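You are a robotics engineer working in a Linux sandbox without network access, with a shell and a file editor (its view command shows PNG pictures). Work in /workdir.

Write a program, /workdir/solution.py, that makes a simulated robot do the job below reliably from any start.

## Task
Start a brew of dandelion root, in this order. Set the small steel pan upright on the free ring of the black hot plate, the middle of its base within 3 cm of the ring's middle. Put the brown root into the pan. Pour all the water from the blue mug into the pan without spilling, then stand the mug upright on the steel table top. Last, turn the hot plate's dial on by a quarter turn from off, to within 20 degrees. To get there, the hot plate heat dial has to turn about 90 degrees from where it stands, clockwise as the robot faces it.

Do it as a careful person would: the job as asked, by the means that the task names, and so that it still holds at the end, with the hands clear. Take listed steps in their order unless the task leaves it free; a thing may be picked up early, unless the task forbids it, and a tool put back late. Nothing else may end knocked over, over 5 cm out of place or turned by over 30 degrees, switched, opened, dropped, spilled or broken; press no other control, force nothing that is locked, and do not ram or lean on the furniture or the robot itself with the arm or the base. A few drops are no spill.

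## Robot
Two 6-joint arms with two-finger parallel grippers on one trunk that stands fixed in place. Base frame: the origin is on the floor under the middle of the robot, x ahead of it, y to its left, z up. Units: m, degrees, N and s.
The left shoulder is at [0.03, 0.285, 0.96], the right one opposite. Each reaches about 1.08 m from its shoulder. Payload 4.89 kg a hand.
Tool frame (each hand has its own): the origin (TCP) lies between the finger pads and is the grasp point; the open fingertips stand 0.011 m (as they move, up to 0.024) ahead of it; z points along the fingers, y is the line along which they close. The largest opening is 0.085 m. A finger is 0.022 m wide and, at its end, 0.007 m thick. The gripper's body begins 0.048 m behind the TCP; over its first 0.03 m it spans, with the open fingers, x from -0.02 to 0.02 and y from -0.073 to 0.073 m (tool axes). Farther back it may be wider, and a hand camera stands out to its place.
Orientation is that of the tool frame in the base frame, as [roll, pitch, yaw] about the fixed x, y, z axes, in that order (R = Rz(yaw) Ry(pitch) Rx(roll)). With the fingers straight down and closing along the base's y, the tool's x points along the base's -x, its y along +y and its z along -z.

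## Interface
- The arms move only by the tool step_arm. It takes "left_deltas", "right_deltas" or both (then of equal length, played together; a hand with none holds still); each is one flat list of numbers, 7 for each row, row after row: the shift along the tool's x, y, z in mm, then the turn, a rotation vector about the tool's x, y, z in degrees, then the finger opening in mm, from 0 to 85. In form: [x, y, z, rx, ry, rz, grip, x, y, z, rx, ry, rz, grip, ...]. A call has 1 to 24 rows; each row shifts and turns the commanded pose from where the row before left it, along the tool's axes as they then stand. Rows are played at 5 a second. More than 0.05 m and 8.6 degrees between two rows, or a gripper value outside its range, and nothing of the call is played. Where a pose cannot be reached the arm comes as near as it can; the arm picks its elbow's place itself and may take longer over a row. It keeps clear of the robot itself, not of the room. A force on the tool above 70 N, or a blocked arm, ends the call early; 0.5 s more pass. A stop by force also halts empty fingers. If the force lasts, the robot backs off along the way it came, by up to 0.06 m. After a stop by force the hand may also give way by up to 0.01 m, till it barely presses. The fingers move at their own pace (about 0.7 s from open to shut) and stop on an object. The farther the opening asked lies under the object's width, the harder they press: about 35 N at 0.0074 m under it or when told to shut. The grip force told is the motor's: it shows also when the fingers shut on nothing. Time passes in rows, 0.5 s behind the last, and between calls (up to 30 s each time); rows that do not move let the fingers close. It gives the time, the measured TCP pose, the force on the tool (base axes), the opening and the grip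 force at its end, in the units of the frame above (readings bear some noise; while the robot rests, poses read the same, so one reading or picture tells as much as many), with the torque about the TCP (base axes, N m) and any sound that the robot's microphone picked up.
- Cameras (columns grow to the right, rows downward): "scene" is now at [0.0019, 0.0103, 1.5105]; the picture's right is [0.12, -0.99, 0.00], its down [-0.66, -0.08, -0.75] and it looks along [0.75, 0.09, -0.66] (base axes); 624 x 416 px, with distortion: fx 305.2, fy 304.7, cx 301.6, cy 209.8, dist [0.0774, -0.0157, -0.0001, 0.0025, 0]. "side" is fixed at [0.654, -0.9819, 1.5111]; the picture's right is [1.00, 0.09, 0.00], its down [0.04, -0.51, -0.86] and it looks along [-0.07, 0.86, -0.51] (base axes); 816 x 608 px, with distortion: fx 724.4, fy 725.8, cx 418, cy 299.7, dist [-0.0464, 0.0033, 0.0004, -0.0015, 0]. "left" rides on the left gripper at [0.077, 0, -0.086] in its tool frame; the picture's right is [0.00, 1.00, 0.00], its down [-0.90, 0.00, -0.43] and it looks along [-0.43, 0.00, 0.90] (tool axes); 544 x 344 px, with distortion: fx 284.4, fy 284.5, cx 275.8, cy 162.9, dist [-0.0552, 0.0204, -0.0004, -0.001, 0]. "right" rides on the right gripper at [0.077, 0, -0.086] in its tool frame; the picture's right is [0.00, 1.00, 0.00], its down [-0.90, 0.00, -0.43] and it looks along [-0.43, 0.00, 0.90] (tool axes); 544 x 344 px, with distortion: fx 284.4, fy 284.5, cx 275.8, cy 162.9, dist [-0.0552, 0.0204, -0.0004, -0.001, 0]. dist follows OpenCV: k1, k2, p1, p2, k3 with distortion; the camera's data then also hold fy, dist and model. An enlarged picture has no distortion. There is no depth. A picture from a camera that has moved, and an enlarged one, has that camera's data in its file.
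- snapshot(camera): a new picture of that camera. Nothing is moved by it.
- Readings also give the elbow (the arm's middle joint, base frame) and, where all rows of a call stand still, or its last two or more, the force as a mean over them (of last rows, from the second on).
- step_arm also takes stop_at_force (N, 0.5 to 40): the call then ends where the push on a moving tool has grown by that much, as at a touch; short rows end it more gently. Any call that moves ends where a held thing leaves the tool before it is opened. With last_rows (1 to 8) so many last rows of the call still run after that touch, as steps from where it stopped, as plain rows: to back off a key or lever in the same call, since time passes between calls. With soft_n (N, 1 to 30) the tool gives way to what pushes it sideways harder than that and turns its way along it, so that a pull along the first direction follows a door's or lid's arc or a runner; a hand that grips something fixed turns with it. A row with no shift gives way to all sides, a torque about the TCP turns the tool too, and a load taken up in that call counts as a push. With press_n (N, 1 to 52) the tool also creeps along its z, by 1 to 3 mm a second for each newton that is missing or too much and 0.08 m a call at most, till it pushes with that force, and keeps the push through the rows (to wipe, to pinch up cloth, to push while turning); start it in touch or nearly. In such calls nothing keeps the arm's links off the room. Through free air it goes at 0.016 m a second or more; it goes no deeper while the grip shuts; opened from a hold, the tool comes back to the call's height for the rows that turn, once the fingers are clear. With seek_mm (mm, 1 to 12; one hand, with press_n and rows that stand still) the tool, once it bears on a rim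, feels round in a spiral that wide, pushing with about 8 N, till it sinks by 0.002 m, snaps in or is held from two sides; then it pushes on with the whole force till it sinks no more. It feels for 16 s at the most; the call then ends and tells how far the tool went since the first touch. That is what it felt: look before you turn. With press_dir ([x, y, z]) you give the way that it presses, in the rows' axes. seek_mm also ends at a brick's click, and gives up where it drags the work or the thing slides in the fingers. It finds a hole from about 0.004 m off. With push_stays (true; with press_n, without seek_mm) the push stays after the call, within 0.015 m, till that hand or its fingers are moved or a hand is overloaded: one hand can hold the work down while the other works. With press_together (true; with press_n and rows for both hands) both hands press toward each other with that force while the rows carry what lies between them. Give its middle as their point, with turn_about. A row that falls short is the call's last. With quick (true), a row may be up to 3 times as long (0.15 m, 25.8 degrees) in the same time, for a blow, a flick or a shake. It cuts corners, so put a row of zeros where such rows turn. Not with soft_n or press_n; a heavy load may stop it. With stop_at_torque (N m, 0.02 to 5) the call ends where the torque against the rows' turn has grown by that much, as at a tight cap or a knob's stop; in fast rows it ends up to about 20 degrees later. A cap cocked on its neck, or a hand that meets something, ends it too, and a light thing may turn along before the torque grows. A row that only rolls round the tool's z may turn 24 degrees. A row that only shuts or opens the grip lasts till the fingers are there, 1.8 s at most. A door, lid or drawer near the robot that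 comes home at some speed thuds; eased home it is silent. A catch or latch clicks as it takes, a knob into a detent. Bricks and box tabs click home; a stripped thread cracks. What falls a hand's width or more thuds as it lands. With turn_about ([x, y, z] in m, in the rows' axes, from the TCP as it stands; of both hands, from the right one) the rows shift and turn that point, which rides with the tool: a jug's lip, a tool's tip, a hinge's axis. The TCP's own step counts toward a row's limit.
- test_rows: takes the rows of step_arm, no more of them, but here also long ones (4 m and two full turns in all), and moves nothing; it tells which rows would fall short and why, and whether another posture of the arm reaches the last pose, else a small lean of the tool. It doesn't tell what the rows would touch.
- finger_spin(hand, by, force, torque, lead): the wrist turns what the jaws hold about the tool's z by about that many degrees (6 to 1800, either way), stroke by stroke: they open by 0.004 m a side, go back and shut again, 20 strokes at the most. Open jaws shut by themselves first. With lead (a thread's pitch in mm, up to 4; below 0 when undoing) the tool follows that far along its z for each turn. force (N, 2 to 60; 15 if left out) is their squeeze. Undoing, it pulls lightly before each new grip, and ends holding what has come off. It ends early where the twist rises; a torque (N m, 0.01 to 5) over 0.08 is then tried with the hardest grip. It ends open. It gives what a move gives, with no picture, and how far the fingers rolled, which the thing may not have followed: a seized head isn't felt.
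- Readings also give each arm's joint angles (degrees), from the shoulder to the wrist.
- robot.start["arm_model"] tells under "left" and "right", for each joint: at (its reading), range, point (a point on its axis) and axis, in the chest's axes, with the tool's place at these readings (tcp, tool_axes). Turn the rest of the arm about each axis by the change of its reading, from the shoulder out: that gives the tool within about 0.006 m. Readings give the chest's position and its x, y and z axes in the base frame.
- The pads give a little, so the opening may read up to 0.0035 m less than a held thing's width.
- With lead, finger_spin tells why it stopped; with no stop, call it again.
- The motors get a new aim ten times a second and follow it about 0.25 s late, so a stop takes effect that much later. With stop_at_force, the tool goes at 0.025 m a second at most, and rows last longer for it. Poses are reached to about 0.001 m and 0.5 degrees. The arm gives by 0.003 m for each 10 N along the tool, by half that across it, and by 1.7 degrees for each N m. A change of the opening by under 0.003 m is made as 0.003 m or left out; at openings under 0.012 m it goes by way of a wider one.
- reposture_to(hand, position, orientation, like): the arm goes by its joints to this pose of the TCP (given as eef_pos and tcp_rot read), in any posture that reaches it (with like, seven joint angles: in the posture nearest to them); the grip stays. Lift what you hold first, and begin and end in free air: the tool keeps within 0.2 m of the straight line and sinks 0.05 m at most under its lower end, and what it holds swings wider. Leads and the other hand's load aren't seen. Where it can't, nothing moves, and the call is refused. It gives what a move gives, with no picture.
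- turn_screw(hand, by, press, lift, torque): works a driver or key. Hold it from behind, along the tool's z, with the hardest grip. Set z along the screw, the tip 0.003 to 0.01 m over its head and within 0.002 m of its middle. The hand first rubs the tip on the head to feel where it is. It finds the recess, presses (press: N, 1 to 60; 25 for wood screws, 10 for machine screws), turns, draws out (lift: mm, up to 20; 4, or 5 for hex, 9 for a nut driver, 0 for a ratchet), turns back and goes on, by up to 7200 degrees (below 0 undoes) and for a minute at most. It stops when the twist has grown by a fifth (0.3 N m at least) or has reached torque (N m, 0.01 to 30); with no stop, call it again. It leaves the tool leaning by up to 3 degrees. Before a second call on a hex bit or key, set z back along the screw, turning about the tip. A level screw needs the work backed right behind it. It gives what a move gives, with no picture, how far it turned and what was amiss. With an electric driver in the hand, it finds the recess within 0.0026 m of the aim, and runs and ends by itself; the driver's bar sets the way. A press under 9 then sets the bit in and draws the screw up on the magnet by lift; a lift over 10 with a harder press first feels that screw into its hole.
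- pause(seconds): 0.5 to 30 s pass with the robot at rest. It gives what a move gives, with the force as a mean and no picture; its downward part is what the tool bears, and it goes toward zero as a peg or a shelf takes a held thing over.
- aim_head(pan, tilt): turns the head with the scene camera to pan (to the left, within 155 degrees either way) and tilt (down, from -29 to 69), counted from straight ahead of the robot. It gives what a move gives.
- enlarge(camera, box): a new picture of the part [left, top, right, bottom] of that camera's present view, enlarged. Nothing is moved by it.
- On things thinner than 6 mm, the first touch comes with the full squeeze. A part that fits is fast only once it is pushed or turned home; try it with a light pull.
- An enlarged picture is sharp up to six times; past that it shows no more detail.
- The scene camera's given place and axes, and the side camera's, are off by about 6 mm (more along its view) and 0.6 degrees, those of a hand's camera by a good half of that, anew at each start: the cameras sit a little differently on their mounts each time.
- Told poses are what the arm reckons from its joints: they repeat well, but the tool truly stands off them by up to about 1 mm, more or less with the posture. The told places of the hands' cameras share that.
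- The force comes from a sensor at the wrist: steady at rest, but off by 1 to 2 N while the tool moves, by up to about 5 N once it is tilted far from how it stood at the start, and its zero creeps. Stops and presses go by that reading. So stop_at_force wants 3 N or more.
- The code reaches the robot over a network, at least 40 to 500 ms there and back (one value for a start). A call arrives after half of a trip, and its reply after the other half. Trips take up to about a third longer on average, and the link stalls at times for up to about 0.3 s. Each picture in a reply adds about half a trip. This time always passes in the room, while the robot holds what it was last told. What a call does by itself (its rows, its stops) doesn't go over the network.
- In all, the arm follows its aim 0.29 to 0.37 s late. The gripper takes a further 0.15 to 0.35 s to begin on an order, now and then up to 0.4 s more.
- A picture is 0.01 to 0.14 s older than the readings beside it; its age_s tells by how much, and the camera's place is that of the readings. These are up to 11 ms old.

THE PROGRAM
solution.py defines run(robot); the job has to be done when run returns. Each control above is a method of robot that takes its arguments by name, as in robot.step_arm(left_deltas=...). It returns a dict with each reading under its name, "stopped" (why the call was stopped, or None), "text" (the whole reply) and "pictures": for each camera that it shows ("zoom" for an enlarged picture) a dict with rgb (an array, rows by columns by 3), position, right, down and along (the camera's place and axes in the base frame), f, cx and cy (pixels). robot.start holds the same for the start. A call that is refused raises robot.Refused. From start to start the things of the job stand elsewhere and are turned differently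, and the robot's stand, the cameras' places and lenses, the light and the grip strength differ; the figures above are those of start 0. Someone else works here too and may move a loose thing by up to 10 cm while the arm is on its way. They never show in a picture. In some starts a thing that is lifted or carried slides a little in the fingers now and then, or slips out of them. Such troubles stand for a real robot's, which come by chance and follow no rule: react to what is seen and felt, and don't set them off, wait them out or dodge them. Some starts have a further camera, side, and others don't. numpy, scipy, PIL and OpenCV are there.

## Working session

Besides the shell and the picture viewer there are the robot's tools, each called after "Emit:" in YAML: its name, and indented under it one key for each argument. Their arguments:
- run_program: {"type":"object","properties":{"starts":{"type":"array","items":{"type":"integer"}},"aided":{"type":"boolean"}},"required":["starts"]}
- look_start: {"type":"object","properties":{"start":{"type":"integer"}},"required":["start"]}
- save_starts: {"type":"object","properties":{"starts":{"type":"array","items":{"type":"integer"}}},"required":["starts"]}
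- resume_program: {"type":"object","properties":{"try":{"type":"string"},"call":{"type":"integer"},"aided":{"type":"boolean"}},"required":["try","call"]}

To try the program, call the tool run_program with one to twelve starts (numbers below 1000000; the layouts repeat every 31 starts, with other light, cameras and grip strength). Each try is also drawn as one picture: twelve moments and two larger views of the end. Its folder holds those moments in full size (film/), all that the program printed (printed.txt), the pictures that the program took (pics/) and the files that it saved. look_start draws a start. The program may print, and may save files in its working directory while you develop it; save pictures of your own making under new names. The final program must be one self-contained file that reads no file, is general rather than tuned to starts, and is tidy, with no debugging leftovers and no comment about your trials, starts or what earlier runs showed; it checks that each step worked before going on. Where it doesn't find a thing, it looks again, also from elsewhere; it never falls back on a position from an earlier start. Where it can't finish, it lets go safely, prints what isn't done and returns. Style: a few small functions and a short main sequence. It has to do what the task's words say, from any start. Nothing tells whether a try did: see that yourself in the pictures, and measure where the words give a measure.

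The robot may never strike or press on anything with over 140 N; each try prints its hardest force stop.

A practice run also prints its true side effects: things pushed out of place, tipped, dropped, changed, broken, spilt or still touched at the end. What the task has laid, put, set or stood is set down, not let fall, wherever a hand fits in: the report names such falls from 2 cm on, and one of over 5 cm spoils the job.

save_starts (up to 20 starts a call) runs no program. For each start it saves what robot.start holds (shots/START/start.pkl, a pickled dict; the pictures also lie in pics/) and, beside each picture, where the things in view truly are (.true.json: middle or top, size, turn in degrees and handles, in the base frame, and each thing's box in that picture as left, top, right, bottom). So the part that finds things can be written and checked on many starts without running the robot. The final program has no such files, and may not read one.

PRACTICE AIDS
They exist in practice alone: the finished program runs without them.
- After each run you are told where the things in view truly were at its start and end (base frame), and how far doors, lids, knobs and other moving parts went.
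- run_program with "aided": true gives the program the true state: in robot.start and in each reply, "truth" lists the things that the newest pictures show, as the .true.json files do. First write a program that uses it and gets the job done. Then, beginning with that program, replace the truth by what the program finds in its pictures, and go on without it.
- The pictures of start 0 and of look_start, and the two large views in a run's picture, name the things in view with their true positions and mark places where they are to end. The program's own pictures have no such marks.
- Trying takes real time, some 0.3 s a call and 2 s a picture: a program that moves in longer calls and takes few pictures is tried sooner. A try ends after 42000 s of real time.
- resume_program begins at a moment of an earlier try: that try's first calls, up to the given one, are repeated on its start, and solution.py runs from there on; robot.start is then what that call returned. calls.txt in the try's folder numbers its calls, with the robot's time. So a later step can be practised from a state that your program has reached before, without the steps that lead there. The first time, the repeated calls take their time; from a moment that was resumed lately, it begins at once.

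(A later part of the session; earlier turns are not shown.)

Emit:
run_program:
  starts: [103,105,110,112,113,114,115,116,117,118,119,120]
  aided: true

```text
start 103: the program ran to its end; ended at 217 s after 100 calls; force stops 0; side effects: none; picture: runs/112_start103/film.png
truly, at the start (base frame, m): milk pan middle [0.887, 0.096, 0.949], turned 180.0 degrees; hot plate top [0.865, -0.25, 0.965], turned -90.0 degrees; dandelion root middle [0.654, -0.039, 0.908], turned -135.0 degrees; enamel mug middle [0.657, 0.141, 0.94], turned -71.0 degrees; cooking table top top [0.874, 0.1, 0.9], turned -90.0 degrees; hot plate heat dial middle [0.669, -0.33, 0.937], turned to 210.0 degrees (shut 210.0, open 0.0); mini oven temperature dial middle [0.733, 0.219, 1.092], turned to -0.0 degrees (shut 0.0, open 270.0); mini oven timer dial middle [0.733, 0.219, 0.994], turned to -0.0 degrees (shut 0.0, open 270.0)
truly, at the end (base frame, m): milk pan middle [0.865, -0.177, 1.014], turned 92.0 degrees; hot plate top [0.866, -0.25, 0.965], turned -90.0 degrees; dandelion root middle [0.873, -0.251, 1.004], turned 123.0 degrees; pan top [0.864, -0.251, 0.97], turned 92.0 degrees; enamel mug middle [0.716, 0.043, 0.94], turned 24.0 degrees; cooking table top top [0.874, 0.1, 0.9], turned -90.0 degrees; hot plate heat dial middle [0.669, -0.33, 0.937], turned to 119.4 degrees (shut 210.0, open 0.0)
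truly, parts that move: hot plate heat dial turns from 210 (shut) to 0 (open) degrees: 210 at the start, 119.4 to 210 on the way, 119.4 at the end; mini oven temperature dial turns from 0 (shut) to 270 (open) degrees: -0 at the start, -0 to -0 on the way, -0 at the end; mini oven timer dial turns from 0 (shut) to 270 (open) degrees: -0 at the start, -0 to -0 on the way, -0 at the end; mini oven door turns from 0 (shut) to 88 (open) degrees: -0 at the start, -0 to -0 on the way, -0 at the end; kettle lid turns from 0 (shut) to 82 (open) degrees: -0 at the start, -0 to -0 on the way, -0 at the end; kettle switch turns from 0 (shut) to 14 (open) degrees: 0 at the start, 0 to 0 on the way, 0 at the end

start 105: the program ran to its end; ended at 216 s after 101 calls; force stops 0; side effects: root broken; picture: runs/112_start105/film.png
truly, at the start (base frame, m): milk pan middle [0.806, 0.16, 0.949], turned 180.0 degrees; hot plate top [0.815, -0.15, 0.965], turned -90.0 degrees; dandelion root middle [0.586, -0.144, 0.908], turned 85.0 degrees; enamel mug middle [0.583, 0.103, 0.94], turned 0.0 degrees; cooking table top top [0.824, 0.2, 0.9], turned -90.0 degrees; hot plate heat dial middle [0.619, -0.23, 0.937], turned to 210.0 degrees (shut 210.0, open 0.0); mini oven temperature dial middle [0.683, 0.318, 1.092], turned to -0.0 degrees (shut 0.0, open 270.0); mini oven timer dial middle [0.683, 0.318, 0.994], turned to -0.0 degrees (shut 0.0, open 270.0)
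truly, at the end (base frame, m): milk pan middle [0.815, -0.077, 1.014], turned 92.0 degrees; hot plate top [0.815, -0.15, 0.965], turned -90.0 degrees; dandelion root middle [0.828, -0.144, 1.005], turned 140.0 degrees; pan top [0.814, -0.152, 0.97], turned 92.0 degrees; enamel mug middle [0.663, 0.141, 0.94], turned 33.0 degrees; cooking table top top [0.824, 0.2, 0.9], turned -90.0 degrees; hot plate heat dial middle [0.618, -0.229, 0.937], turned to 119.9 degrees (shut 210.0, open 0.0)
truly, parts that move: hot plate heat dial turns from 210 (shut) to 0 (open) degrees: 210 at the start, 119.9 to 210 on the way, 119.9 at the end; mini oven temperature dial turns from 0 (shut) to 270 (open) degrees: -0 at the start, -0 to -0 on the way, -0 at the end; mini oven timer dial turns from 0 (shut) to 270 (open) degrees: -0 at the start, -0 to -0 on the way, -0 at the end; kettle lid turns from 0 (shut) to 82 (open) degrees: -0 at the start, -0 to -0 on the way, -0 at the end; mini oven door turns from 0 (shut) to 88 (open) degrees: -0 at the start, -0 to -0 on the way, -0 at the end; kettle switch turns from 0 (shut) to 14 (open) degrees: 0 at the start, 0 to 0 on the way, 0 at the end

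start 110: the program ran to its end; ended at 229 s after 103 calls; force stops 0; side effects: root broken; picture: runs/112_start110/film.png
truly, at the start (base frame, m): milk pan middle [0.907, 0.086, 0.949], turned 180.0 degrees; hot plate top [0.865, -0.2, 0.965], turned -90.0 degrees; dandelion root middle [0.599, -0.06, 0.908], turned -85.0 degrees; enamel mug middle [0.648, 0.373, 0.94], turned 8.0 degrees; cooking table top top [0.874, 0.15, 0.9], turned -90.0 degrees; hot plate heat dial middle [0.669, -0.28, 0.937], turned to 210.0 degrees (shut 210.0, open 0.0)
truly, at the end (base frame, m): milk pan middle [0.861, -0.13, 1.014], turned 90.0 degrees; hot plate top [0.865, -0.2, 0.965], turned -90.0 degrees; dandelion root middle [0.878, -0.195, 1.011], turned 130.0 degrees; pan top [0.857, -0.205, 0.97], turned 90.0 degrees; enamel mug middle [0.71, 0.092, 0.94], turned 32.0 degrees; cooking table top top [0.874, 0.15, 0.9], turned -90.0 degrees; hot plate heat dial middle [0.669, -0.28, 0.937], turned to 120.2 degrees (shut 210.0, open 0.0)
truly, parts that move: hot plate heat dial turns from 210 (shut) to 0 (open) degrees: 210 at the start, 120.2 to 210 on the way, 120.2 at the end; mini oven temperature dial turns from 0 (shut) to 270 (open) degrees: -0 at the start, -0 to -0 on the way, -0 at the end; mini oven timer dial turns from 0 (shut) to 270 (open) degrees: -0 at the start, -0 to -0 on the way, -0 at the end; mini oven door turns from 0 (shut) to 88 (open) degrees: -0 at the start, -0 to -0 on the way, -0 at the end; kettle lid turns from 0 (shut) to 82 (open) degrees: -0 at the start, -0 to -0 on the way, -0 at the end; kettle switch turns from 0 (shut) to 14 (open) degrees: 0 at the start, 0 to 0 on the way, 0 at the end

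start 112: the program ran to its end; ended at 310 s after 123 calls; force stops 0; side effects: none; picture: runs/112_start112/film.png
truly, at the start (base frame, m): milk pan middle [0.865, 0.033, 0.949], turned 180.0 degrees; hot plate top [0.815, -0.25, 0.965], turned -90.0 degrees; dandelion root middle [0.638, -0.015, 0.908], turned -34.0 degrees; enamel mug middle [0.603, 0.277, 0.94], turned -108.0 degrees; cooking table top top [0.824, 0.1, 0.9], turned -90.0 degrees; hot plate heat dial middle [0.619, -0.33, 0.937], turned to 210.0 degrees (shut 210.0, open 0.0); mini oven temperature dial middle [0.683, 0.219, 1.092], turned to -0.0 degrees (shut 0.0, open 270.0); mini oven timer dial middle [0.683, 0.219, 0.994], turned to -0.0 degrees (shut 0.0, open 270.0)
truly, at the end (base frame, m): milk pan middle [0.777, -0.31, 1.014], turned -119.0 degrees; hot plate top [0.815, -0.25, 0.965], turned -90.0 degrees; dandelion root middle [0.844, -0.243, 1.013], turned -110.0 degrees; pan top [0.817, -0.246, 0.97], turned -119.0 degrees; enamel mug middle [0.634, 0.025, 0.94], turned -175.0 degrees; cooking table top top [0.824, 0.1, 0.9], turned -90.0 degrees; hot plate heat dial middle [0.619, -0.33, 0.937], turned to 120.9 degrees (shut 210.0, open 0.0)
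truly, parts that move: hot plate heat dial turns from 210 (shut) to 0 (open) degrees: 210 at the start, 120.9 to 210 on the way, 120.9 at the end; mini oven temperature dial turns from 0 (shut) to 270 (open) degrees: -0 at the start, -0 to -0 on the way, -0 at the end; mini oven timer dial turns from 0 (shut) to 270 (open) degrees: -0 at the start, -0 to -0 on the way, -0 at the end; mini oven door turns from 0 (shut) to 88 (open) degrees: -0 at the start, -0 to -0 on the way, -0 at the end
the pan stands off the ring. I'll try again.
the pan seems to have been moved. I'll try again.

start 113: the program ran to its end; ended at 267 s after 113 calls; force stops 0; side effects: none; picture: runs/112_start113/film.png
truly, at the start (base frame, m): milk pan middle [0.844, 0.06, 0.949], turned 180.0 degrees; hot plate top [0.815, -0.2, 0.965], turned -90.0 degrees; dandelion root middle [0.564, 0.161, 0.908], turned -57.0 degrees; enamel mug middle [0.61, 0.341, 0.94], turned -173.0 degrees; cooking table top top [0.824, 0.15, 0.9], turned -90.0 degrees; hot plate heat dial middle [0.619, -0.28, 0.937], turned to 210.0 degrees (shut 210.0, open 0.0); mini oven temperature dial middle [0.683, 0.268, 1.092], turned to -0.0 degrees (shut 0.0, open 270.0); mini oven timer dial middle [0.683, 0.268, 0.994], turned to -0.0 degrees (shut 0.0, open 270.0)
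truly, at the end (base frame, m): milk pan middle [0.768, -0.266, 1.014], turned -123.0 degrees; hot plate top [0.815, -0.2, 0.965], turned -90.0 degrees; dandelion root middle [0.837, -0.204, 1.011], turned 119.0 degrees; pan top [0.812, -0.206, 0.97], turned -123.0 degrees; enamel mug middle [0.638, 0.068, 0.94], turned 147.0 degrees; cooking table top top [0.824, 0.15, 0.9], turned -90.0 degrees; hot plate heat dial middle [0.619, -0.28, 0.937], turned to 120.1 degrees (shut 210.0, open 0.0)
truly, parts that move: hot plate heat dial turns from 210 (shut) to 0 (open) degrees: 210 at the start, 120.1 to 210 on the way, 120.1 at the end; mini oven temperature dial turns from 0 (shut) to 270 (open) degrees: -0 at the start, -0 to -0 on the way, -0 at the end; mini oven timer dial turns from 0 (shut) to 270 (open) degrees: -0 at the start, -0 to -0 on the way, -0 at the end; mini oven door turns from 0 (shut) to 88 (open) degrees: -0 at the start, -0 to -0 on the way, -0 at the end; kettle lid turns from 0 (shut) to 82 (open) degrees: -0 at the start, -0 to -0 on the way, -0 at the end; kettle switch turns from 0 (shut) to 14 (open) degrees: 0 at the start, 0 to 0 on the way, 0 at the end
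the pan seems to have been moved. I'll try again.

start 114: the program ran to its end; ended at 228 s after 103 calls; force stops 0; side effects: none; picture: runs/112_start114/film.png
truly, at the start (base frame, m): milk pan middle [0.855, 0.118, 0.949], turned 180.0 degrees; hot plate top [0.815, -0.2, 0.965], turned -90.0 degrees; dandelion root middle [0.58, -0.127, 0.908], turned -100.0 degrees; enamel mug middle [0.622, 0.327, 0.94], turned -109.0 degrees; cooking table top top [0.824, 0.15, 0.9], turned -90.0 degrees; hot plate heat dial middle [0.619, -0.28, 0.937], turned to 210.0 degrees (shut 210.0, open 0.0); mini oven temperature dial middle [0.683, 0.268, 1.092], turned to -0.0 degrees (shut 0.0, open 270.0)
truly, at the end (base frame, m): milk pan middle [0.775, -0.257, 1.014], turned -123.0 degrees; hot plate top [0.815, -0.2, 0.965], turned -90.0 degrees; dandelion root middle [0.845, -0.19, 1.01], turned -106.0 degrees; pan top [0.819, -0.197, 0.97], turned -123.0 degrees; enamel mug middle [0.633, 0.076, 0.94], turned -149.0 degrees; cooking table top top [0.824, 0.15, 0.9], turned -90.0 degrees; hot plate heat dial middle [0.618, -0.28, 0.937], turned to 119.7 degrees (shut 210.0, open 0.0)
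truly, parts that move: hot plate heat dial turns from 210 (shut) to 0 (open) degrees: 210 at the start, 119.7 to 210 on the way, 119.7 at the end; mini oven temperature dial turns from 0 (shut) to 270 (open) degrees: -0 at the start, -0 to -0 on the way, -0 at the end; mini oven timer dial turns from 0 (shut) to 270 (open) degrees: -0 at the start, -0 to -0 on the way, -0 at the end; mini oven door turns from 0 (shut) to 88 (open) degrees: -0 at the start, -0 to -0 on the way, -0 at the end; kettle switch turns from 0 (shut) to 14 (open) degrees: 0 at the start, 0 to 0 on the way, 0 at the end

start 115: the program ran to its end; ended at 229 s after 105 calls; force stops 0; side effects: none; picture: runs/112_start115/film.png
truly, at the start (base frame, m): milk pan middle [0.823, 0.135, 0.949], turned 180.0 degrees; hot plate top [0.815, -0.15, 0.965], turned -90.0 degrees; dandelion root middle [0.568, 0.148, 0.908], turned -54.0 degrees; enamel mug middle [0.579, 0.288, 0.94], turned 167.0 degrees; cooking table top top [0.824, 0.2, 0.9], turned -90.0 degrees; hot plate heat dial middle [0.619, -0.23, 0.937], turned to 210.0 degrees (shut 210.0, open 0.0); mini oven temperature dial middle [0.683, 0.318, 1.092], turned to -0.0 degrees (shut 0.0, open 270.0)
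truly, at the end (base frame, m): milk pan middle [0.813, -0.076, 1.014], turned 93.0 degrees; hot plate top [0.815, -0.15, 0.965], turned -90.0 degrees; dandelion root middle [0.837, -0.146, 1.012], turned 122.0 degrees; pan top [0.814, -0.151, 0.97], turned 93.0 degrees; enamel mug middle [0.631, 0.137, 0.94], turned 164.0 degrees; cooking table top top [0.824, 0.2, 0.9], turned -90.0 degrees; hot plate heat dial middle [0.619, -0.229, 0.937], turned to 120.6 degrees (shut 210.0, open 0.0)
truly, parts that move: hot plate heat dial turns from 210 (shut) to 0 (open) degrees: 210 at the start, 120.6 to 210 on the way, 120.6 at the end; mini oven temperature dial turns from 0 (shut) to 270 (open) degrees: -0 at the start, -0 to -0 on the way, -0 at the end; mini oven timer dial turns from 0 (shut) to 270 (open) degrees: -0 at the start, -0 to -0 on the way, -0 at the end; mini oven door turns from 0 (shut) to 88 (open) degrees: -0 at the start, -0 to -0 on the way, -0 at the end; kettle lid turns from 0 (shut) to 82 (open) degrees: -0 at the start, -0 to -0 on the way, -0 at the end; kettle switch turns from 0 (shut) to 14 (open) degrees: 0 at the start, 0 to 0 on the way, 0 at the end

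start 116: the program ran to its end; ended at 235 s after 102 calls; force stops 0; side effects: none; picture: runs/112_start116/film.png
truly, at the start (base frame, m): milk pan middle [0.857, 0.011, 0.949], turned 180.0 degrees; hot plate top [0.865, -0.25, 0.965], turned -90.0 degrees; dandelion root middle [0.617, -0.019, 0.908], turned 129.0 degrees; enamel mug middle [0.65, 0.115, 0.94], turned 90.0 degrees; cooking table top top [0.874, 0.1, 0.9], turned -90.0 degrees; hot plate heat dial middle [0.669, -0.33, 0.937], turned to 210.0 degrees (shut 210.0, open 0.0); mini oven temperature dial middle [0.733, 0.219, 1.092], turned to -0.0 degrees (shut 0.0, open 270.0); mini oven timer dial middle [0.733, 0.219, 0.994], turned to -0.0 degrees (shut 0.0, open 270.0); mini oven door middle [0.747, 0.439, 1.043], turned to -0.0 degrees (shut 0.0, open 88.0)
truly, at the end (base frame, m): milk pan middle [0.821, -0.308, 1.014], turned -120.0 degrees; hot plate top [0.865, -0.25, 0.965], turned -90.0 degrees; dandelion root middle [0.874, -0.244, 1.006], turned 128.0 degrees; pan top [0.861, -0.244, 0.97], turned -120.0 degrees; enamel mug middle [0.702, 0.041, 0.94], turned 38.0 degrees; cooking table top top [0.874, 0.1, 0.9], turned -90.0 degrees; hot plate heat dial middle [0.669, -0.329, 0.937], turned to 119.4 degrees (shut 210.0, open 0.0)
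truly, parts that move: hot plate heat dial turns from 210 (shut) to 0 (open) degrees: 210 at the start, 119.4 to 210 on the way, 119.4 at the end; mini oven temperature dial turns from 0 (shut) to 270 (open) degrees: -0 at the start, -0 to -0 on the way, -0 at the end; mini oven timer dial turns from 0 (shut) to 270 (open) degrees: -0 at the start, -0 to -0 on the way, -0 at the end; mini oven door turns from 0 (shut) to 88 (open) degrees: -0 at the start, -0 to -0 on the way, -0 at the end; kettle lid turns from 0 (shut) to 82 (open) degrees: -0 at the start, -0 to -0 on the way, -0 at the end; kettle switch turns from 0 (shut) to 14 (open) degrees: 0 at the start, 0 to 0 on the way, 0 at the end

start 117: the program ran to its end; ended at 231 s after 101 calls; force stops 0; side effects: none; picture: runs/112_start117/film.png
truly, at the start (base frame, m): milk pan middle [0.805, -0.015, 0.949], turned 180.0 degrees; hot plate top [0.815, -0.25, 0.965], turned -90.0 degrees; dandelion root middle [0.565, -0.042, 0.908], turned 105.0 degrees; enamel mug middle [0.624, 0.184, 0.94], turned 2.0 degrees; cooking table top top [0.824, 0.1, 0.9], turned -90.0 degrees; hot plate heat dial middle [0.619, -0.33, 0.937], turned to 210.0 degrees (shut 210.0, open 0.0); mini oven temperature dial middle [0.683, 0.219, 1.092], turned to -0.0 degrees (shut 0.0, open 270.0); mini oven timer dial middle [0.683, 0.219, 0.994], turned to -0.0 degrees (shut 0.0, open 270.0)
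truly, at the end (base frame, m): milk pan middle [0.765, -0.308, 1.014], turned -126.0 degrees; hot plate top [0.815, -0.251, 0.965], turned -90.0 degrees; dandelion root middle [0.842, -0.238, 1.015], turned 132.0 degrees; pan top [0.812, -0.25, 0.97], turned -126.0 degrees; enamel mug middle [0.656, 0.04, 0.94], turned 39.0 degrees; cooking table top top [0.824, 0.1, 0.9], turned -90.0 degrees; hot plate heat dial middle [0.619, -0.331, 0.937], turned to 119.8 degrees (shut 210.0, open 0.0)
truly, parts that move: hot plate heat dial turns from 210 (shut) to 0 (open) degrees: 210 at the start, 119.8 to 210 on the way, 119.8 at the end; mini oven temperature dial turns from 0 (shut) to 270 (open) degrees: -0 at the start, -0 to -0 on the way, -0 at the end; mini oven timer dial turns from 0 (shut) to 270 (open) degrees: -0 at the start, -0 to -0 on the way, -0 at the end; mini oven door turns from 0 (shut) to 88 (open) degrees: -0 at the start, -0 to -0 on the way, -0 at the end; kettle lid turns from 0 (shut) to 82 (open) degrees: -0 at the start, -0 to -0 on the way, -0 at the end; kettle switch turns from 0 (shut) to 14 (open) degrees: 0 at the start, 0 to 0 on the way, 0 at the end

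start 118: the program ran to its end; ended at 205 s after 100 calls; force stops 0; side effects: none; picture: runs/112_start118/film.png
truly, at the start (base frame, m): milk pan middle [0.651, 0.136, 0.949], turned 180.0 degrees; hot plate top [0.815, -0.15, 0.965], turned -90.0 degrees; dandelion root middle [0.564, -0.183, 0.908], turned -60.0 degrees; pan top [0.726, 0.133, 0.905], turned 180.0 degrees; enamel mug middle [0.607, 0.309, 0.94], turned -45.0 degrees; hot plate heat dial middle [0.619, -0.23, 0.937], turned to 210.0 degrees (shut 210.0, open 0.0); mini oven temperature dial middle [0.683, 0.318, 1.092], turned to -0.0 degrees (shut 0.0, open 270.0)
truly, at the end (base frame, m): milk pan middle [0.813, -0.081, 1.014], turned 97.0 degrees; hot plate top [0.816, -0.15, 0.965], turned -90.0 degrees; dandelion root middle [0.846, -0.138, 1.016], turned -97.0 degrees; pan top [0.819, -0.155, 0.97], turned 97.0 degrees; enamel mug middle [0.642, 0.119, 0.94], turned -150.0 degrees; cooking table top top [0.824, 0.2, 0.9], turned -90.0 degrees; hot plate heat dial middle [0.62, -0.231, 0.937], turned to 120.3 degrees (shut 210.0, open 0.0)
truly, parts that move: hot plate heat dial turns from 210 (shut) to 0 (open) degrees: 210 at the start, 120.3 to 210 on the way, 120.3 at the end; mini oven temperature dial turns from 0 (shut) to 270 (open) degrees: -0 at the start, -0 to -0 on the way, -0 at the end; mini oven timer dial turns from 0 (shut) to 270 (open) degrees: -0 at the start, -0 to -0 on the way, -0 at the end; mini oven door turns from 0 (shut) to 88 (open) degrees: -0 at the start, -0 to -0 on the way, -0 at the end; kettle lid turns from 0 (shut) to 82 (open) degrees: -0 at the start, -0 to -0 on the way, -0 at the end; kettle switch turns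 from 0 (shut) to 14 (open) degrees: 0 at the start, 0 to 0 on the way, 0 at the end

start 119: the program ran to its end; ended at 225 s after 96 calls; force stops 0; side effects: none; picture: runs/112_start119/film.png
truly, at the start (base frame, m): milk pan middle [0.868, 0.039, 0.949], turned 180.0 degrees; hot plate top [0.815, -0.2, 0.965], turned -90.0 degrees; dandelion root middle [0.582, -0.184, 0.908], turned -74.0 degrees; enamel mug middle [0.642, 0.174, 0.94], turned 109.0 degrees; cooking table top top [0.824, 0.15, 0.9], turned -90.0 degrees; hot plate heat dial middle [0.619, -0.28, 0.937], turned to 210.0 degrees (shut 210.0, open 0.0); mini oven temperature dial middle [0.683, 0.268, 1.092], turned to -0.0 degrees (shut 0.0, open 270.0)
truly, at the end (base frame, m): milk pan middle [0.8, -0.268, 1.014], turned -104.0 degrees; hot plate top [0.815, -0.2, 0.965], turned -90.0 degrees; dandelion root middle [0.84, -0.189, 1.012], turned 129.0 degrees; pan top [0.821, -0.196, 0.97], turned -104.0 degrees; enamel mug middle [0.642, 0.174, 0.94], turned 109.0 degrees; cooking table top top [0.824, 0.15, 0.9], turned -90.0 degrees; hot plate heat dial middle [0.619, -0.28, 0.937], turned to 210.0 degrees (shut 210.0, open 0.0); mini oven temperature dial middle [0.683, 0.268, 1.092], turned to -0.0 degrees (shut 0.0, open 270.0); mini oven timer dial middle [0.683, 0.268, 0.994], turned to -0.0 degrees (shut 0.0, open 270.0); mini oven door middle [0.697, 0.489, 1.043], turned to -0.0 degrees (shut 0.0, open 88.0); hot plate middle [0.795, -0.2, 0.932], turned -90.0 degrees; mini oven cord middle [1.098, 0.157, 0.949]
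truly, parts that move: hot plate heat dial turns from 210 (shut) to 0 (open) degrees: 210 at the start, 210 to 210 on the way, 210 at the end; mini oven temperature dial turns from 0 (shut) to 270 (open) degrees: -0 at the start, -0 to -0 on the way, -0 at the end; mini oven timer dial turns from 0 (shut) to 270 (open) degrees: -0 at the start, -0 to -0 on the way, -0 at the end; mini oven door turns from 0 (shut) to 88 (open) degrees: -0 at the start, -0 to -0 on the way, -0 at the end
the mug seems to have been moved. I'll try again.
the mug seems to have been moved. I'll try again.
the mug seems to have been moved. I'll try again.
the mug seems to have been moved. I'll try again.
Stopping, as that went wrong too often.
Not done: pour the water; stand the mug on the table; turn the dial.

start 120: the program ran to its end; ended at 245 s after 102 calls; force stops 0; side effects: none; picture: runs/112_start120/film.png
truly, at the start (base frame, m): milk pan middle [0.534, 0.679, 0.949], turned -135.0 degrees; hot plate top [0.718, 0.435, 0.965], turned -45.0 degrees; dandelion root middle [0.458, 0.304, 0.908], turned 137.0 degrees; enamel mug middle [0.308, 0.541, 0.94], turned 135.0 degrees; cooking table top top [0.477, 0.689, 0.9], turned -45.0 degrees; hot plate heat dial middle [0.635, 0.24, 0.937], turned to 210.0 degrees (shut 210.0, open 0.0); mini oven temperature dial middle [0.293, 0.673, 1.092], turned to -0.0 degrees (shut 0.0, open 270.0); mini oven timer dial middle [0.293, 0.673, 0.994], turned to -0.0 degrees (shut 0.0, open 270.0)
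truly, at the end (base frame, m): milk pan middle [0.735, 0.362, 1.014], turned -77.0 degrees; hot plate top [0.717, 0.435, 0.965], turned -45.0 degrees; dandelion root middle [0.734, 0.439, 1.005], turned 130.0 degrees; pan top [0.721, 0.436, 0.97], turned -77.0 degrees; enamel mug middle [0.409, 0.526, 0.94], turned 71.0 degrees; cooking table top top [0.477, 0.689, 0.9], turned -45.0 degrees; hot plate heat dial middle [0.634, 0.24, 0.937], turned to 119.8 degrees (shut 210.0, open 0.0); mini oven temperature dial middle [0.293, 0.673, 1.092], turned to -0.0 degrees (shut 0.0, open 270.0); mini oven timer dial middle [0.293, 0.673, 0.994], turned to -0.0 degrees (shut 0.0, open 270.0); mini oven door middle [0.147, 0.838, 1.043], turned to -0.0 degrees (shut 0.0, open 88.0)
truly, parts that move: hot plate heat dial turns from 210 (shut) to 0 (open) degrees: 210 at the start, 119.8 to 210 on the way, 119.8 at the end; mini oven temperature dial turns from 0 (shut) to 270 (open) degrees: -0 at the start, -0 to -0 on the way, -0 at the end; mini oven timer dial turns from 0 (shut) to 270 (open) degrees: -0 at the start, -0 to -0 on the way, -0 at the end; mini oven door turns from 0 (shut) to 88 (open) degrees: -0 at the start, -0 to -0 on the way, -0 at the end; kettle lid turns from 0 (shut) to 82 (open) degrees: -0 at the start, -0 to -0 on the way, -0 at the end
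```

```bash
cd /workdir && ls dev && wc -l dev/p_*.py && cat dev/build.sh && cat dev/p_core.py
```

```text
base.py
build.sh
dbg.sh
e_base.py
e_c2.py
e_conf.py
e_geo.py
e_grip.py
e_h2.py
e_h3.py
e_h4.py
e_h5.py
e_h6.py
e_h7.py
e_h8.py
e_held.py
e_hp.py
e_hp2.py
e_lip.py
e_lip2.py
e_mask.py
e_pan.py
e_pan2.py
e_plate.py
e_prof.py
e_puddle.py
e_rep.py
e_rest.py
e_rip.py
e_root.py
e_show.py
e_show2.py
e_show3.py
e_ves.py
k34.py
k48.py
lip.pkl
logs.py
m1.jpg
m2.jpg
mk_look.py
mk_spill.py
mont.py
old_core.py
old_job.py
old_plan.py
p_core.py
p_debug.py
p_hand0.py
p_job.py
p_plan.py
p_see.py
p_stub.py
t_clear.py
t_feas.py
t_ik.py
t_mock.py
t_plan.py
t_pour.py
t_route.py
t_why.py
table.py
table2.py
tools.py
x_carry.py
x_carry2.py
x_carry3.py
x_carry4.py
x_exact.py
x_look.py
x_mk.py
x_mk2.py
x_pour.py
x_pre.py
x_pre2.py
x_pre3.py
x_q.py
x_root.py
x_spill.py
x_spill2.py
x_v.sh
x_w.sh
x_y.sh
x_z.sh
xm.py
xq.sh
xs.sh
  256 dev/p_core.py
   61 dev/p_debug.py
   42 dev/p_hand0.py
  393 dev/p_job.py
  185 dev/p_plan.py
  281 dev/p_see.py
   23 dev/p_stub.py
 1241 total
cd /workdir; cat dev/p_core.py dev/p_plan.py dev/p_see.py dev/p_job.py dev/p_debug.py > solution.py; python -m py_compile solution.py; python -m pyflakes solution.py 2>/dev/null
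from collections import namedtuple
from functools import partial
from itertools import product

import cv2
import numpy as np
from scipy.spatial.transform import Rotation

# ---------------------------------------------------------------- poses (4x4 matrices; m, degrees)


def shift(x=0.0, y=0.0, z=0.0):
    pose = np.eye(4)
    pose[:3, 3] = x, y, z
    return pose


def turn(x=0.0, y=0.0, z=0.0):
    pose = np.eye(4)
    pose[:3, :3] = Rotation.from_rotvec([x, y, z], degrees=True).as_matrix()
    return pose


def inv(pose):
    return np.linalg.inv(pose)


def carry(pose, points):
    """Points given in the frame `pose`, in the frame that `pose` is given in."""
    return np.asarray(points, float) @ pose[:3, :3].T + pose[:3, 3]


def bearing(vector):
    return np.degrees(np.arctan2(vector[1], vector[0]))


def aim(azimuth=0.0, lean=0.0):
    """Fingers down, leaning ahead by `lean` toward `azimuth`, the hand camera behind them."""
    return turn(z=azimuth) @ turn(y=180 - lean)


def gap(a, b):
    """Distance and angle between two poses."""
    cosine = (np.trace(a[:3, :3].T @ b[:3, :3]) - 1) / 2
    return np.linalg.norm(a[:3, 3] - b[:3, 3]), np.degrees(np.arccos(np.clip(cosine, -1, 1)))


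def blend(a, b, parts):
    """The poses at these parts of the way from a to b."""
    parts = np.asarray(parts)[:, None]
    axis = Rotation.from_matrix(a[:3, :3].T @ b[:3, :3]).as_rotvec()
    poses = np.tile(np.eye(4), (len(parts), 1, 1))
    poses[:, :3, :3] = a[:3, :3] @ Rotation.from_rotvec(parts * axis).as_matrix()
    poses[:, :3, 3] = a[:3, 3] + parts * (b[:3, 3] - a[:3, 3])
    return poses


def between(path, step=0.04, twist=8.0):
    """The path after its first pose, filled in so that no step is longer than given."""
    filled = []
    for a, b in zip(path, path[1:]):
        count = int(max(1, *np.ceil(np.divide(gap(a, b), (step, twist)))))
        filled.extend(blend(a, b, np.arange(1, count + 1) / count))
    return filled


def placed(poses, points):
    """Like carry, for many poses at once."""
    return np.asarray(points, float) @ poses[:, :3, :3].transpose(0, 2, 1) + poses[:, None, :3, 3]


def poses_at(points, turns=(0, 0, 0)):
    poses = np.tile(np.eye(4), (len(points), 1, 1))
    poses[:, :3, 3], poses[:, :3, :3] = points, Rotation.from_rotvec(turns, degrees=True).as_matrix()
    return poses


def nudges(x=0, y=0, z=0, roll=0, pitch=0, yaw=0):
    """Every combination of these shifts and turns, as poses."""
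    table = np.stack(np.meshgrid(x, y, z, roll, pitch, yaw), -1).reshape(-1, 6).astype(float)
    return poses_at(table[:, :3], table[:, 3:])


def first(entry):
    return entry[0]


# ---------------------------------------------------------------- the workplace and its things

TABLE_Z, PLATE_Z = 0.9, 0.965
FURNITURE = [  # x, y, z spans from the floor under the ring's middle, x toward the wall
    ((-0.291, 0.31), (-1.5, 0.95), (0.0, TABLE_Z)),        # table and counter
    ((-0.188, 0.15), (-0.145, 0.145), (TABLE_Z, 0.93)),    # hot plate, whose front slopes
    ((-0.18, 0.15), (-0.143, 0.143), (0.93, PLATE_Z)),
    ((-0.21, -0.18), (-0.097, -0.063), (0.92, 0.954)),     # its dial
    ((-0.122, 0.195), (0.425, 0.875), (TABLE_Z, 1.175)),   # oven
    ((-0.143, -0.12), (0.45, 0.49), (0.975, 1.11)),        # its dials
    ((-0.172, -0.12), (0.53, 0.855), (1.125, 1.15)),       # its handle
    ((0.24, 0.33), (-0.5, 0.4), (1.05, 1.19)),             # sockets
    ((0.31, 0.6), (-2.0, 2.0), (0.0, 3.0)),                # wall
    ((-0.12, 0.17), (-0.7, -0.38), (TABLE_Z, 1.16))]       # kettle
TRUNK = [((-0.11, -0.03), (-0.04, 0.04), (0.8, 1.45)), ((-0.11, 0.06), (-0.08, 0.08), (1.42, 1.6)),  # mast, head
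         ((-0.12, 0.18), (-0.56, 0.56), (0.0, 0.8)),                                                  # beam
         ((-0.04, 0.16), (0.32, 0.52), (0.8, 1.03)), ((-0.04, 0.16), (-0.52, -0.32), (0.8, 1.03))]   # shoulders
DIAL = shift(-0.186, -0.08, 0.934) @ turn(y=12.7)  # its foot on the panel, x along its axis into the plate

# A vessel's frame lies in the middle of its base, with x toward its handle. Its parts are balls round handle and spout.
Vessel = namedtuple("Vessel", "name middle wall rim height opening parts")
PAN = Vessel("pan", (0.03, 0, 0.07), 0.065, 0.070, 0.070, 32,
             np.r_[np.linspace((0.085, 0, 0.057, 0.015), (0.206, 0, 0.087, 0.015), 6), [(0, -0.07, 0.06, 0.015)]])
MUG = Vessel("mug", (0, 0, 0.08), 0.039, 0.043, 0.080, 44,
             np.array([(0.05, 0, 0.06, 0.011), (0.065, 0, 0.052, 0.011), (0.058, 0, 0.03, 0.011)]))
ROOT = namedtuple("Root", "name middle")("root", (0, 0, 0))  # its frame lies in its middle, with x toward the thick end
ROOT_LINE = np.linspace((-0.06, 0, 0), (0.06, 0, 0), 13)


def block(frame, xs, ys, zs, rounding=0.0):
    """An obstacle: a box in `frame`, widened all round its z by `rounding`."""
    spans = np.array([xs, ys, zs], float)
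    return inv(frame @ shift(*spans.mean(1))), np.ptp(spans, axis=1) / 2, rounding


def ball_blocks(frame, balls):
    return [block(frame, (x, x), (y, y), (z - r, z + r), r) for x, y, z, r in balls]


def vessel_blocks(vessel, pose):
    return [block(pose, (0, 0), (0, 0), (0, vessel.height), vessel.rim)] + ball_blocks(pose, vessel.parts)


def circle(radius, z=0.0, count=8):
    angles = np.arange(count) * 2 * np.pi / count
    return np.c_[radius * np.cos(angles), radius * np.sin(angles), np.full(count, z)]


def vessel_balls(vessel, hold):
    """Balls round a vessel, in the frame of the tool that holds it at `hold`."""
    body = np.r_[circle(vessel.rim - 0.01, 0.01), circle(vessel.rim - 0.01, vessel.height - 0.01)]
    balls = np.r_[np.c_[body, np.full(len(body), 0.012)], vessel.parts]
    return np.c_[carry(inv(hold), balls[:, :3]), balls[:, 3]]


# ---------------------------------------------------------------- reach, room and routes

HEAD, ARM_BASE = np.array([0.0, 0.0, 1.51]), np.array([0.06, 0.42, 0.96])
UPPER_ARM, FOREARM, WRIST_ASIDE, WRIST_LINK, HAND_LENGTH = 0.425, 0.392, 0.134, 0.1, 0.242
JOINT_RANGE = np.array([[-165, -85, 14, -58, 18, -168], [165, 105, 156, 265, 162, 168]])
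FINGER = [(0.017, 0.004, 0.011), (0.033, -0.022, 0.011), (0.045, -0.04, 0.011), (0.055, -0.064, 0.014)]
HAND_BALLS = np.array([(0, side * y, z, r) for y, z, r in FINGER for side in (1, -1)] + [  # x, y, z, radius
    (0, 0, -0.045, 0.021), (0, 0, -0.11, 0.04), (0, 0, -0.15, 0.042), (0, 0, -0.195, 0.046), (0, 0, -0.242, 0.06),
    (0.08, 0, -0.098, 0.024), (-0.043, 0, -0.088, 0.021), (-0.043, 0, -0.112, 0.021)])
NO_LOAD = np.zeros((0, 4))


def mirror(side):
    return np.array([1, 1 if side == "left" else -1, 1])


def posture(side, poses):
    """For tool poses: the joint angles with the elbow up (NaN out of reach), and balls round the links."""
    tool_x, tool_z, tcp = (poses[:, :3, k] * mirror(side) for k in (0, 2, 3))
    wrist = tcp - HAND_LENGTH * tool_z - ARM_BASE
    with np.errstate(invalid="ignore"):
        pan = -np.arctan2(wrist[:, 1], wrist[:, 0]) - np.arcsin(WRIST_ASIDE / np.hypot(*wrist[:, :2].T))
        out, across = np.c_[np.cos(pan), -np.sin(pan), 0 * pan], np.c_[np.sin(pan), np.cos(pan), 0 * pan]
        link = np.cross(tool_z, across)
        link /= np.linalg.norm(link, axis=1, keepdims=True)
        knuckle = wrist - WRIST_LINK * link
        far, high = np.sum(knuckle * out, 1), knuckle[:, 2]
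        bend = np.arccos((far ** 2 + high ** 2 - UPPER_ARM ** 2 - FOREARM ** 2) / (2 * UPPER_ARM * FOREARM))
    lift = np.arctan2(far, high) - np.arctan2(FOREARM * np.sin(bend), UPPER_ARM + FOREARM * np.cos(bend))
    pitch = lift + bend + np.arctan2(link[:, 2], np.sum(link * out, 1))
    swing = np.arccos(np.clip(-np.sum(tool_z * across, 1), -1, 1))
    roll = np.arctan2(np.sum(np.cross(link, tool_x) * tool_z, 1), -np.sum(link * tool_x, 1))
    elbow = UPPER_ARM * (out * np.sin(lift)[:, None] + np.outer(np.cos(lift), [0, 0, 1]))
    outer = knuckle + WRIST_ASIDE * across
    spots = [knuckle, elbow - WRIST_ASIDE * across] + [elbow + k * (outer - elbow) for k in np.linspace(0, 1, 6)]
    links = (np.stack(spots, 1) + ARM_BASE) * mirror(side)
    return np.degrees(np.c_[pan, lift, bend, pitch, swing, roll]), links, [.06, .075, .07, .055, .05, .05, .05, .06]


def arm_blocks(side, pose):
    """An arm at rest, as an obstacle for the other."""
    _, (links,), radii = posture(side, pose[None])
    return ball_blocks(np.eye(4), np.c_[links, np.add(radii, 0.03)][[1, 2, 4, 6]]) + ball_blocks(pose, [(0, 0, -0.12, 0.13)])


def clearance(centres, radii, blocks):
    """For each set of balls, the least room between any of them and any of the blocks."""
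    rooms = []
    for into_block, half, rounding in blocks:
        over = np.abs(carry(into_block, centres)) - half
        aside = np.linalg.norm(np.maximum(over[..., :2], 0), axis=-1) - rounding
        rooms.append(np.hypot(np.maximum(aside, 0), np.maximum(over[..., 2], 0)) - radii)
    return np.min(rooms, axis=(0, 2))


def ease_at(side, poses, blocks, load):
    """How well an arm can take these poses in turn: below 0 not at all, at 1 with room to spare."""
    joints, links, link_radii = posture(side, poses)
    if np.isnan(joints).any() or np.abs(np.diff(joints, axis=0, prepend=joints[:1])).max() > 45:
        return np.full(len(poses), -9.0)
    spare = np.minimum(joints - JOINT_RANGE[0], JOINT_RANGE[1] - joints).min(1)
    balls = np.r_[HAND_BALLS, load]
    centres = np.einsum("nij,kj->nki", poses[:, :3, :3], balls[:, :3]) + poses[:, None, :3, 3]
    room = clearance(np.concatenate([centres, links], 1), np.r_[balls[:, 3], link_radii], blocks)
    return np.minimum(np.minimum(spare / 20, room / 0.03), 1.0)


def ease(side, path, blocks, load=NO_LOAD):
    return ease_at(side, np.array(path[:1] + between(path)), blocks, load).min()


def lifted(pose, by):
    return shift(z=by) @ pose


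def ways(side, start, goal, loaded):
    """Paths to choose from: straight, higher, drawn in toward the arm, and untwisting the wrist half way."""
    def outward(pose):
        return bearing(pose[:3, 3] - ARM_BASE * mirror(side))

    def via(pose, height, draw):
        return shift(*carry(turn(z=outward(pose)), (-draw, 0, height - pose[2, 3]))) @ pose

    if not loaded:
        yield [start, goal]
    for rise, draw_start, draw_goal in product((0, 0.04, 0.09, 0.16, 0.26), *[(0, 0.07, 0.16, -0.07)] * 2):
        height = max(start[2, 3], goal[2, 3]) + rise
        a, b = via(start, height, draw_start), via(goal, height, draw_goal)
        yield [start, a, b, goal]
        for end in (a, b) if loaded else (a, aim(0, 20)):
            middle = shift(*(a + b)[:3, 3] / 2)
            middle[:3, :3] = turn(z=outward(middle) + 90 - bearing(end[:3, 1]))[:3, :3] @ end[:3, :3]
            yield [start, a, middle, b, goal]


def route(side, start, goal, blocks, load=NO_LOAD):
    """The best way from start to goal, as (ease, path). Close to its ends it may be as tight as they are."""
    def length(path):
        return sum(np.dot(gap(a, b), (1, 0.002)) for a, b in zip(path, path[1:]))

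    def score(path):
        poses = np.array(path[:1] + between(path, step=0.02))
        eases = ease_at(side, poses, blocks, load)
        gone = np.r_[0, np.cumsum(np.linalg.norm(np.diff(poses[:, :3, 3], axis=0), axis=1))]
        hoped = np.minimum(np.minimum(eases[0] + 8 * gone, eases[-1] + 8 * (gone[-1] - gone)), 1.0)
        least = np.minimum(hoped - 0.15, 0.0)
        return ((eases - least) / (hoped - least)).min() if eases.min() > -1 else -9.0

    best = (-10.0, None)
    for path in sorted(ways(side, start, goal, len(load)), key=length):
        best = max(best, (score(path), path), key=first)
        if best[0] > 0.85:
            break
    return best
```

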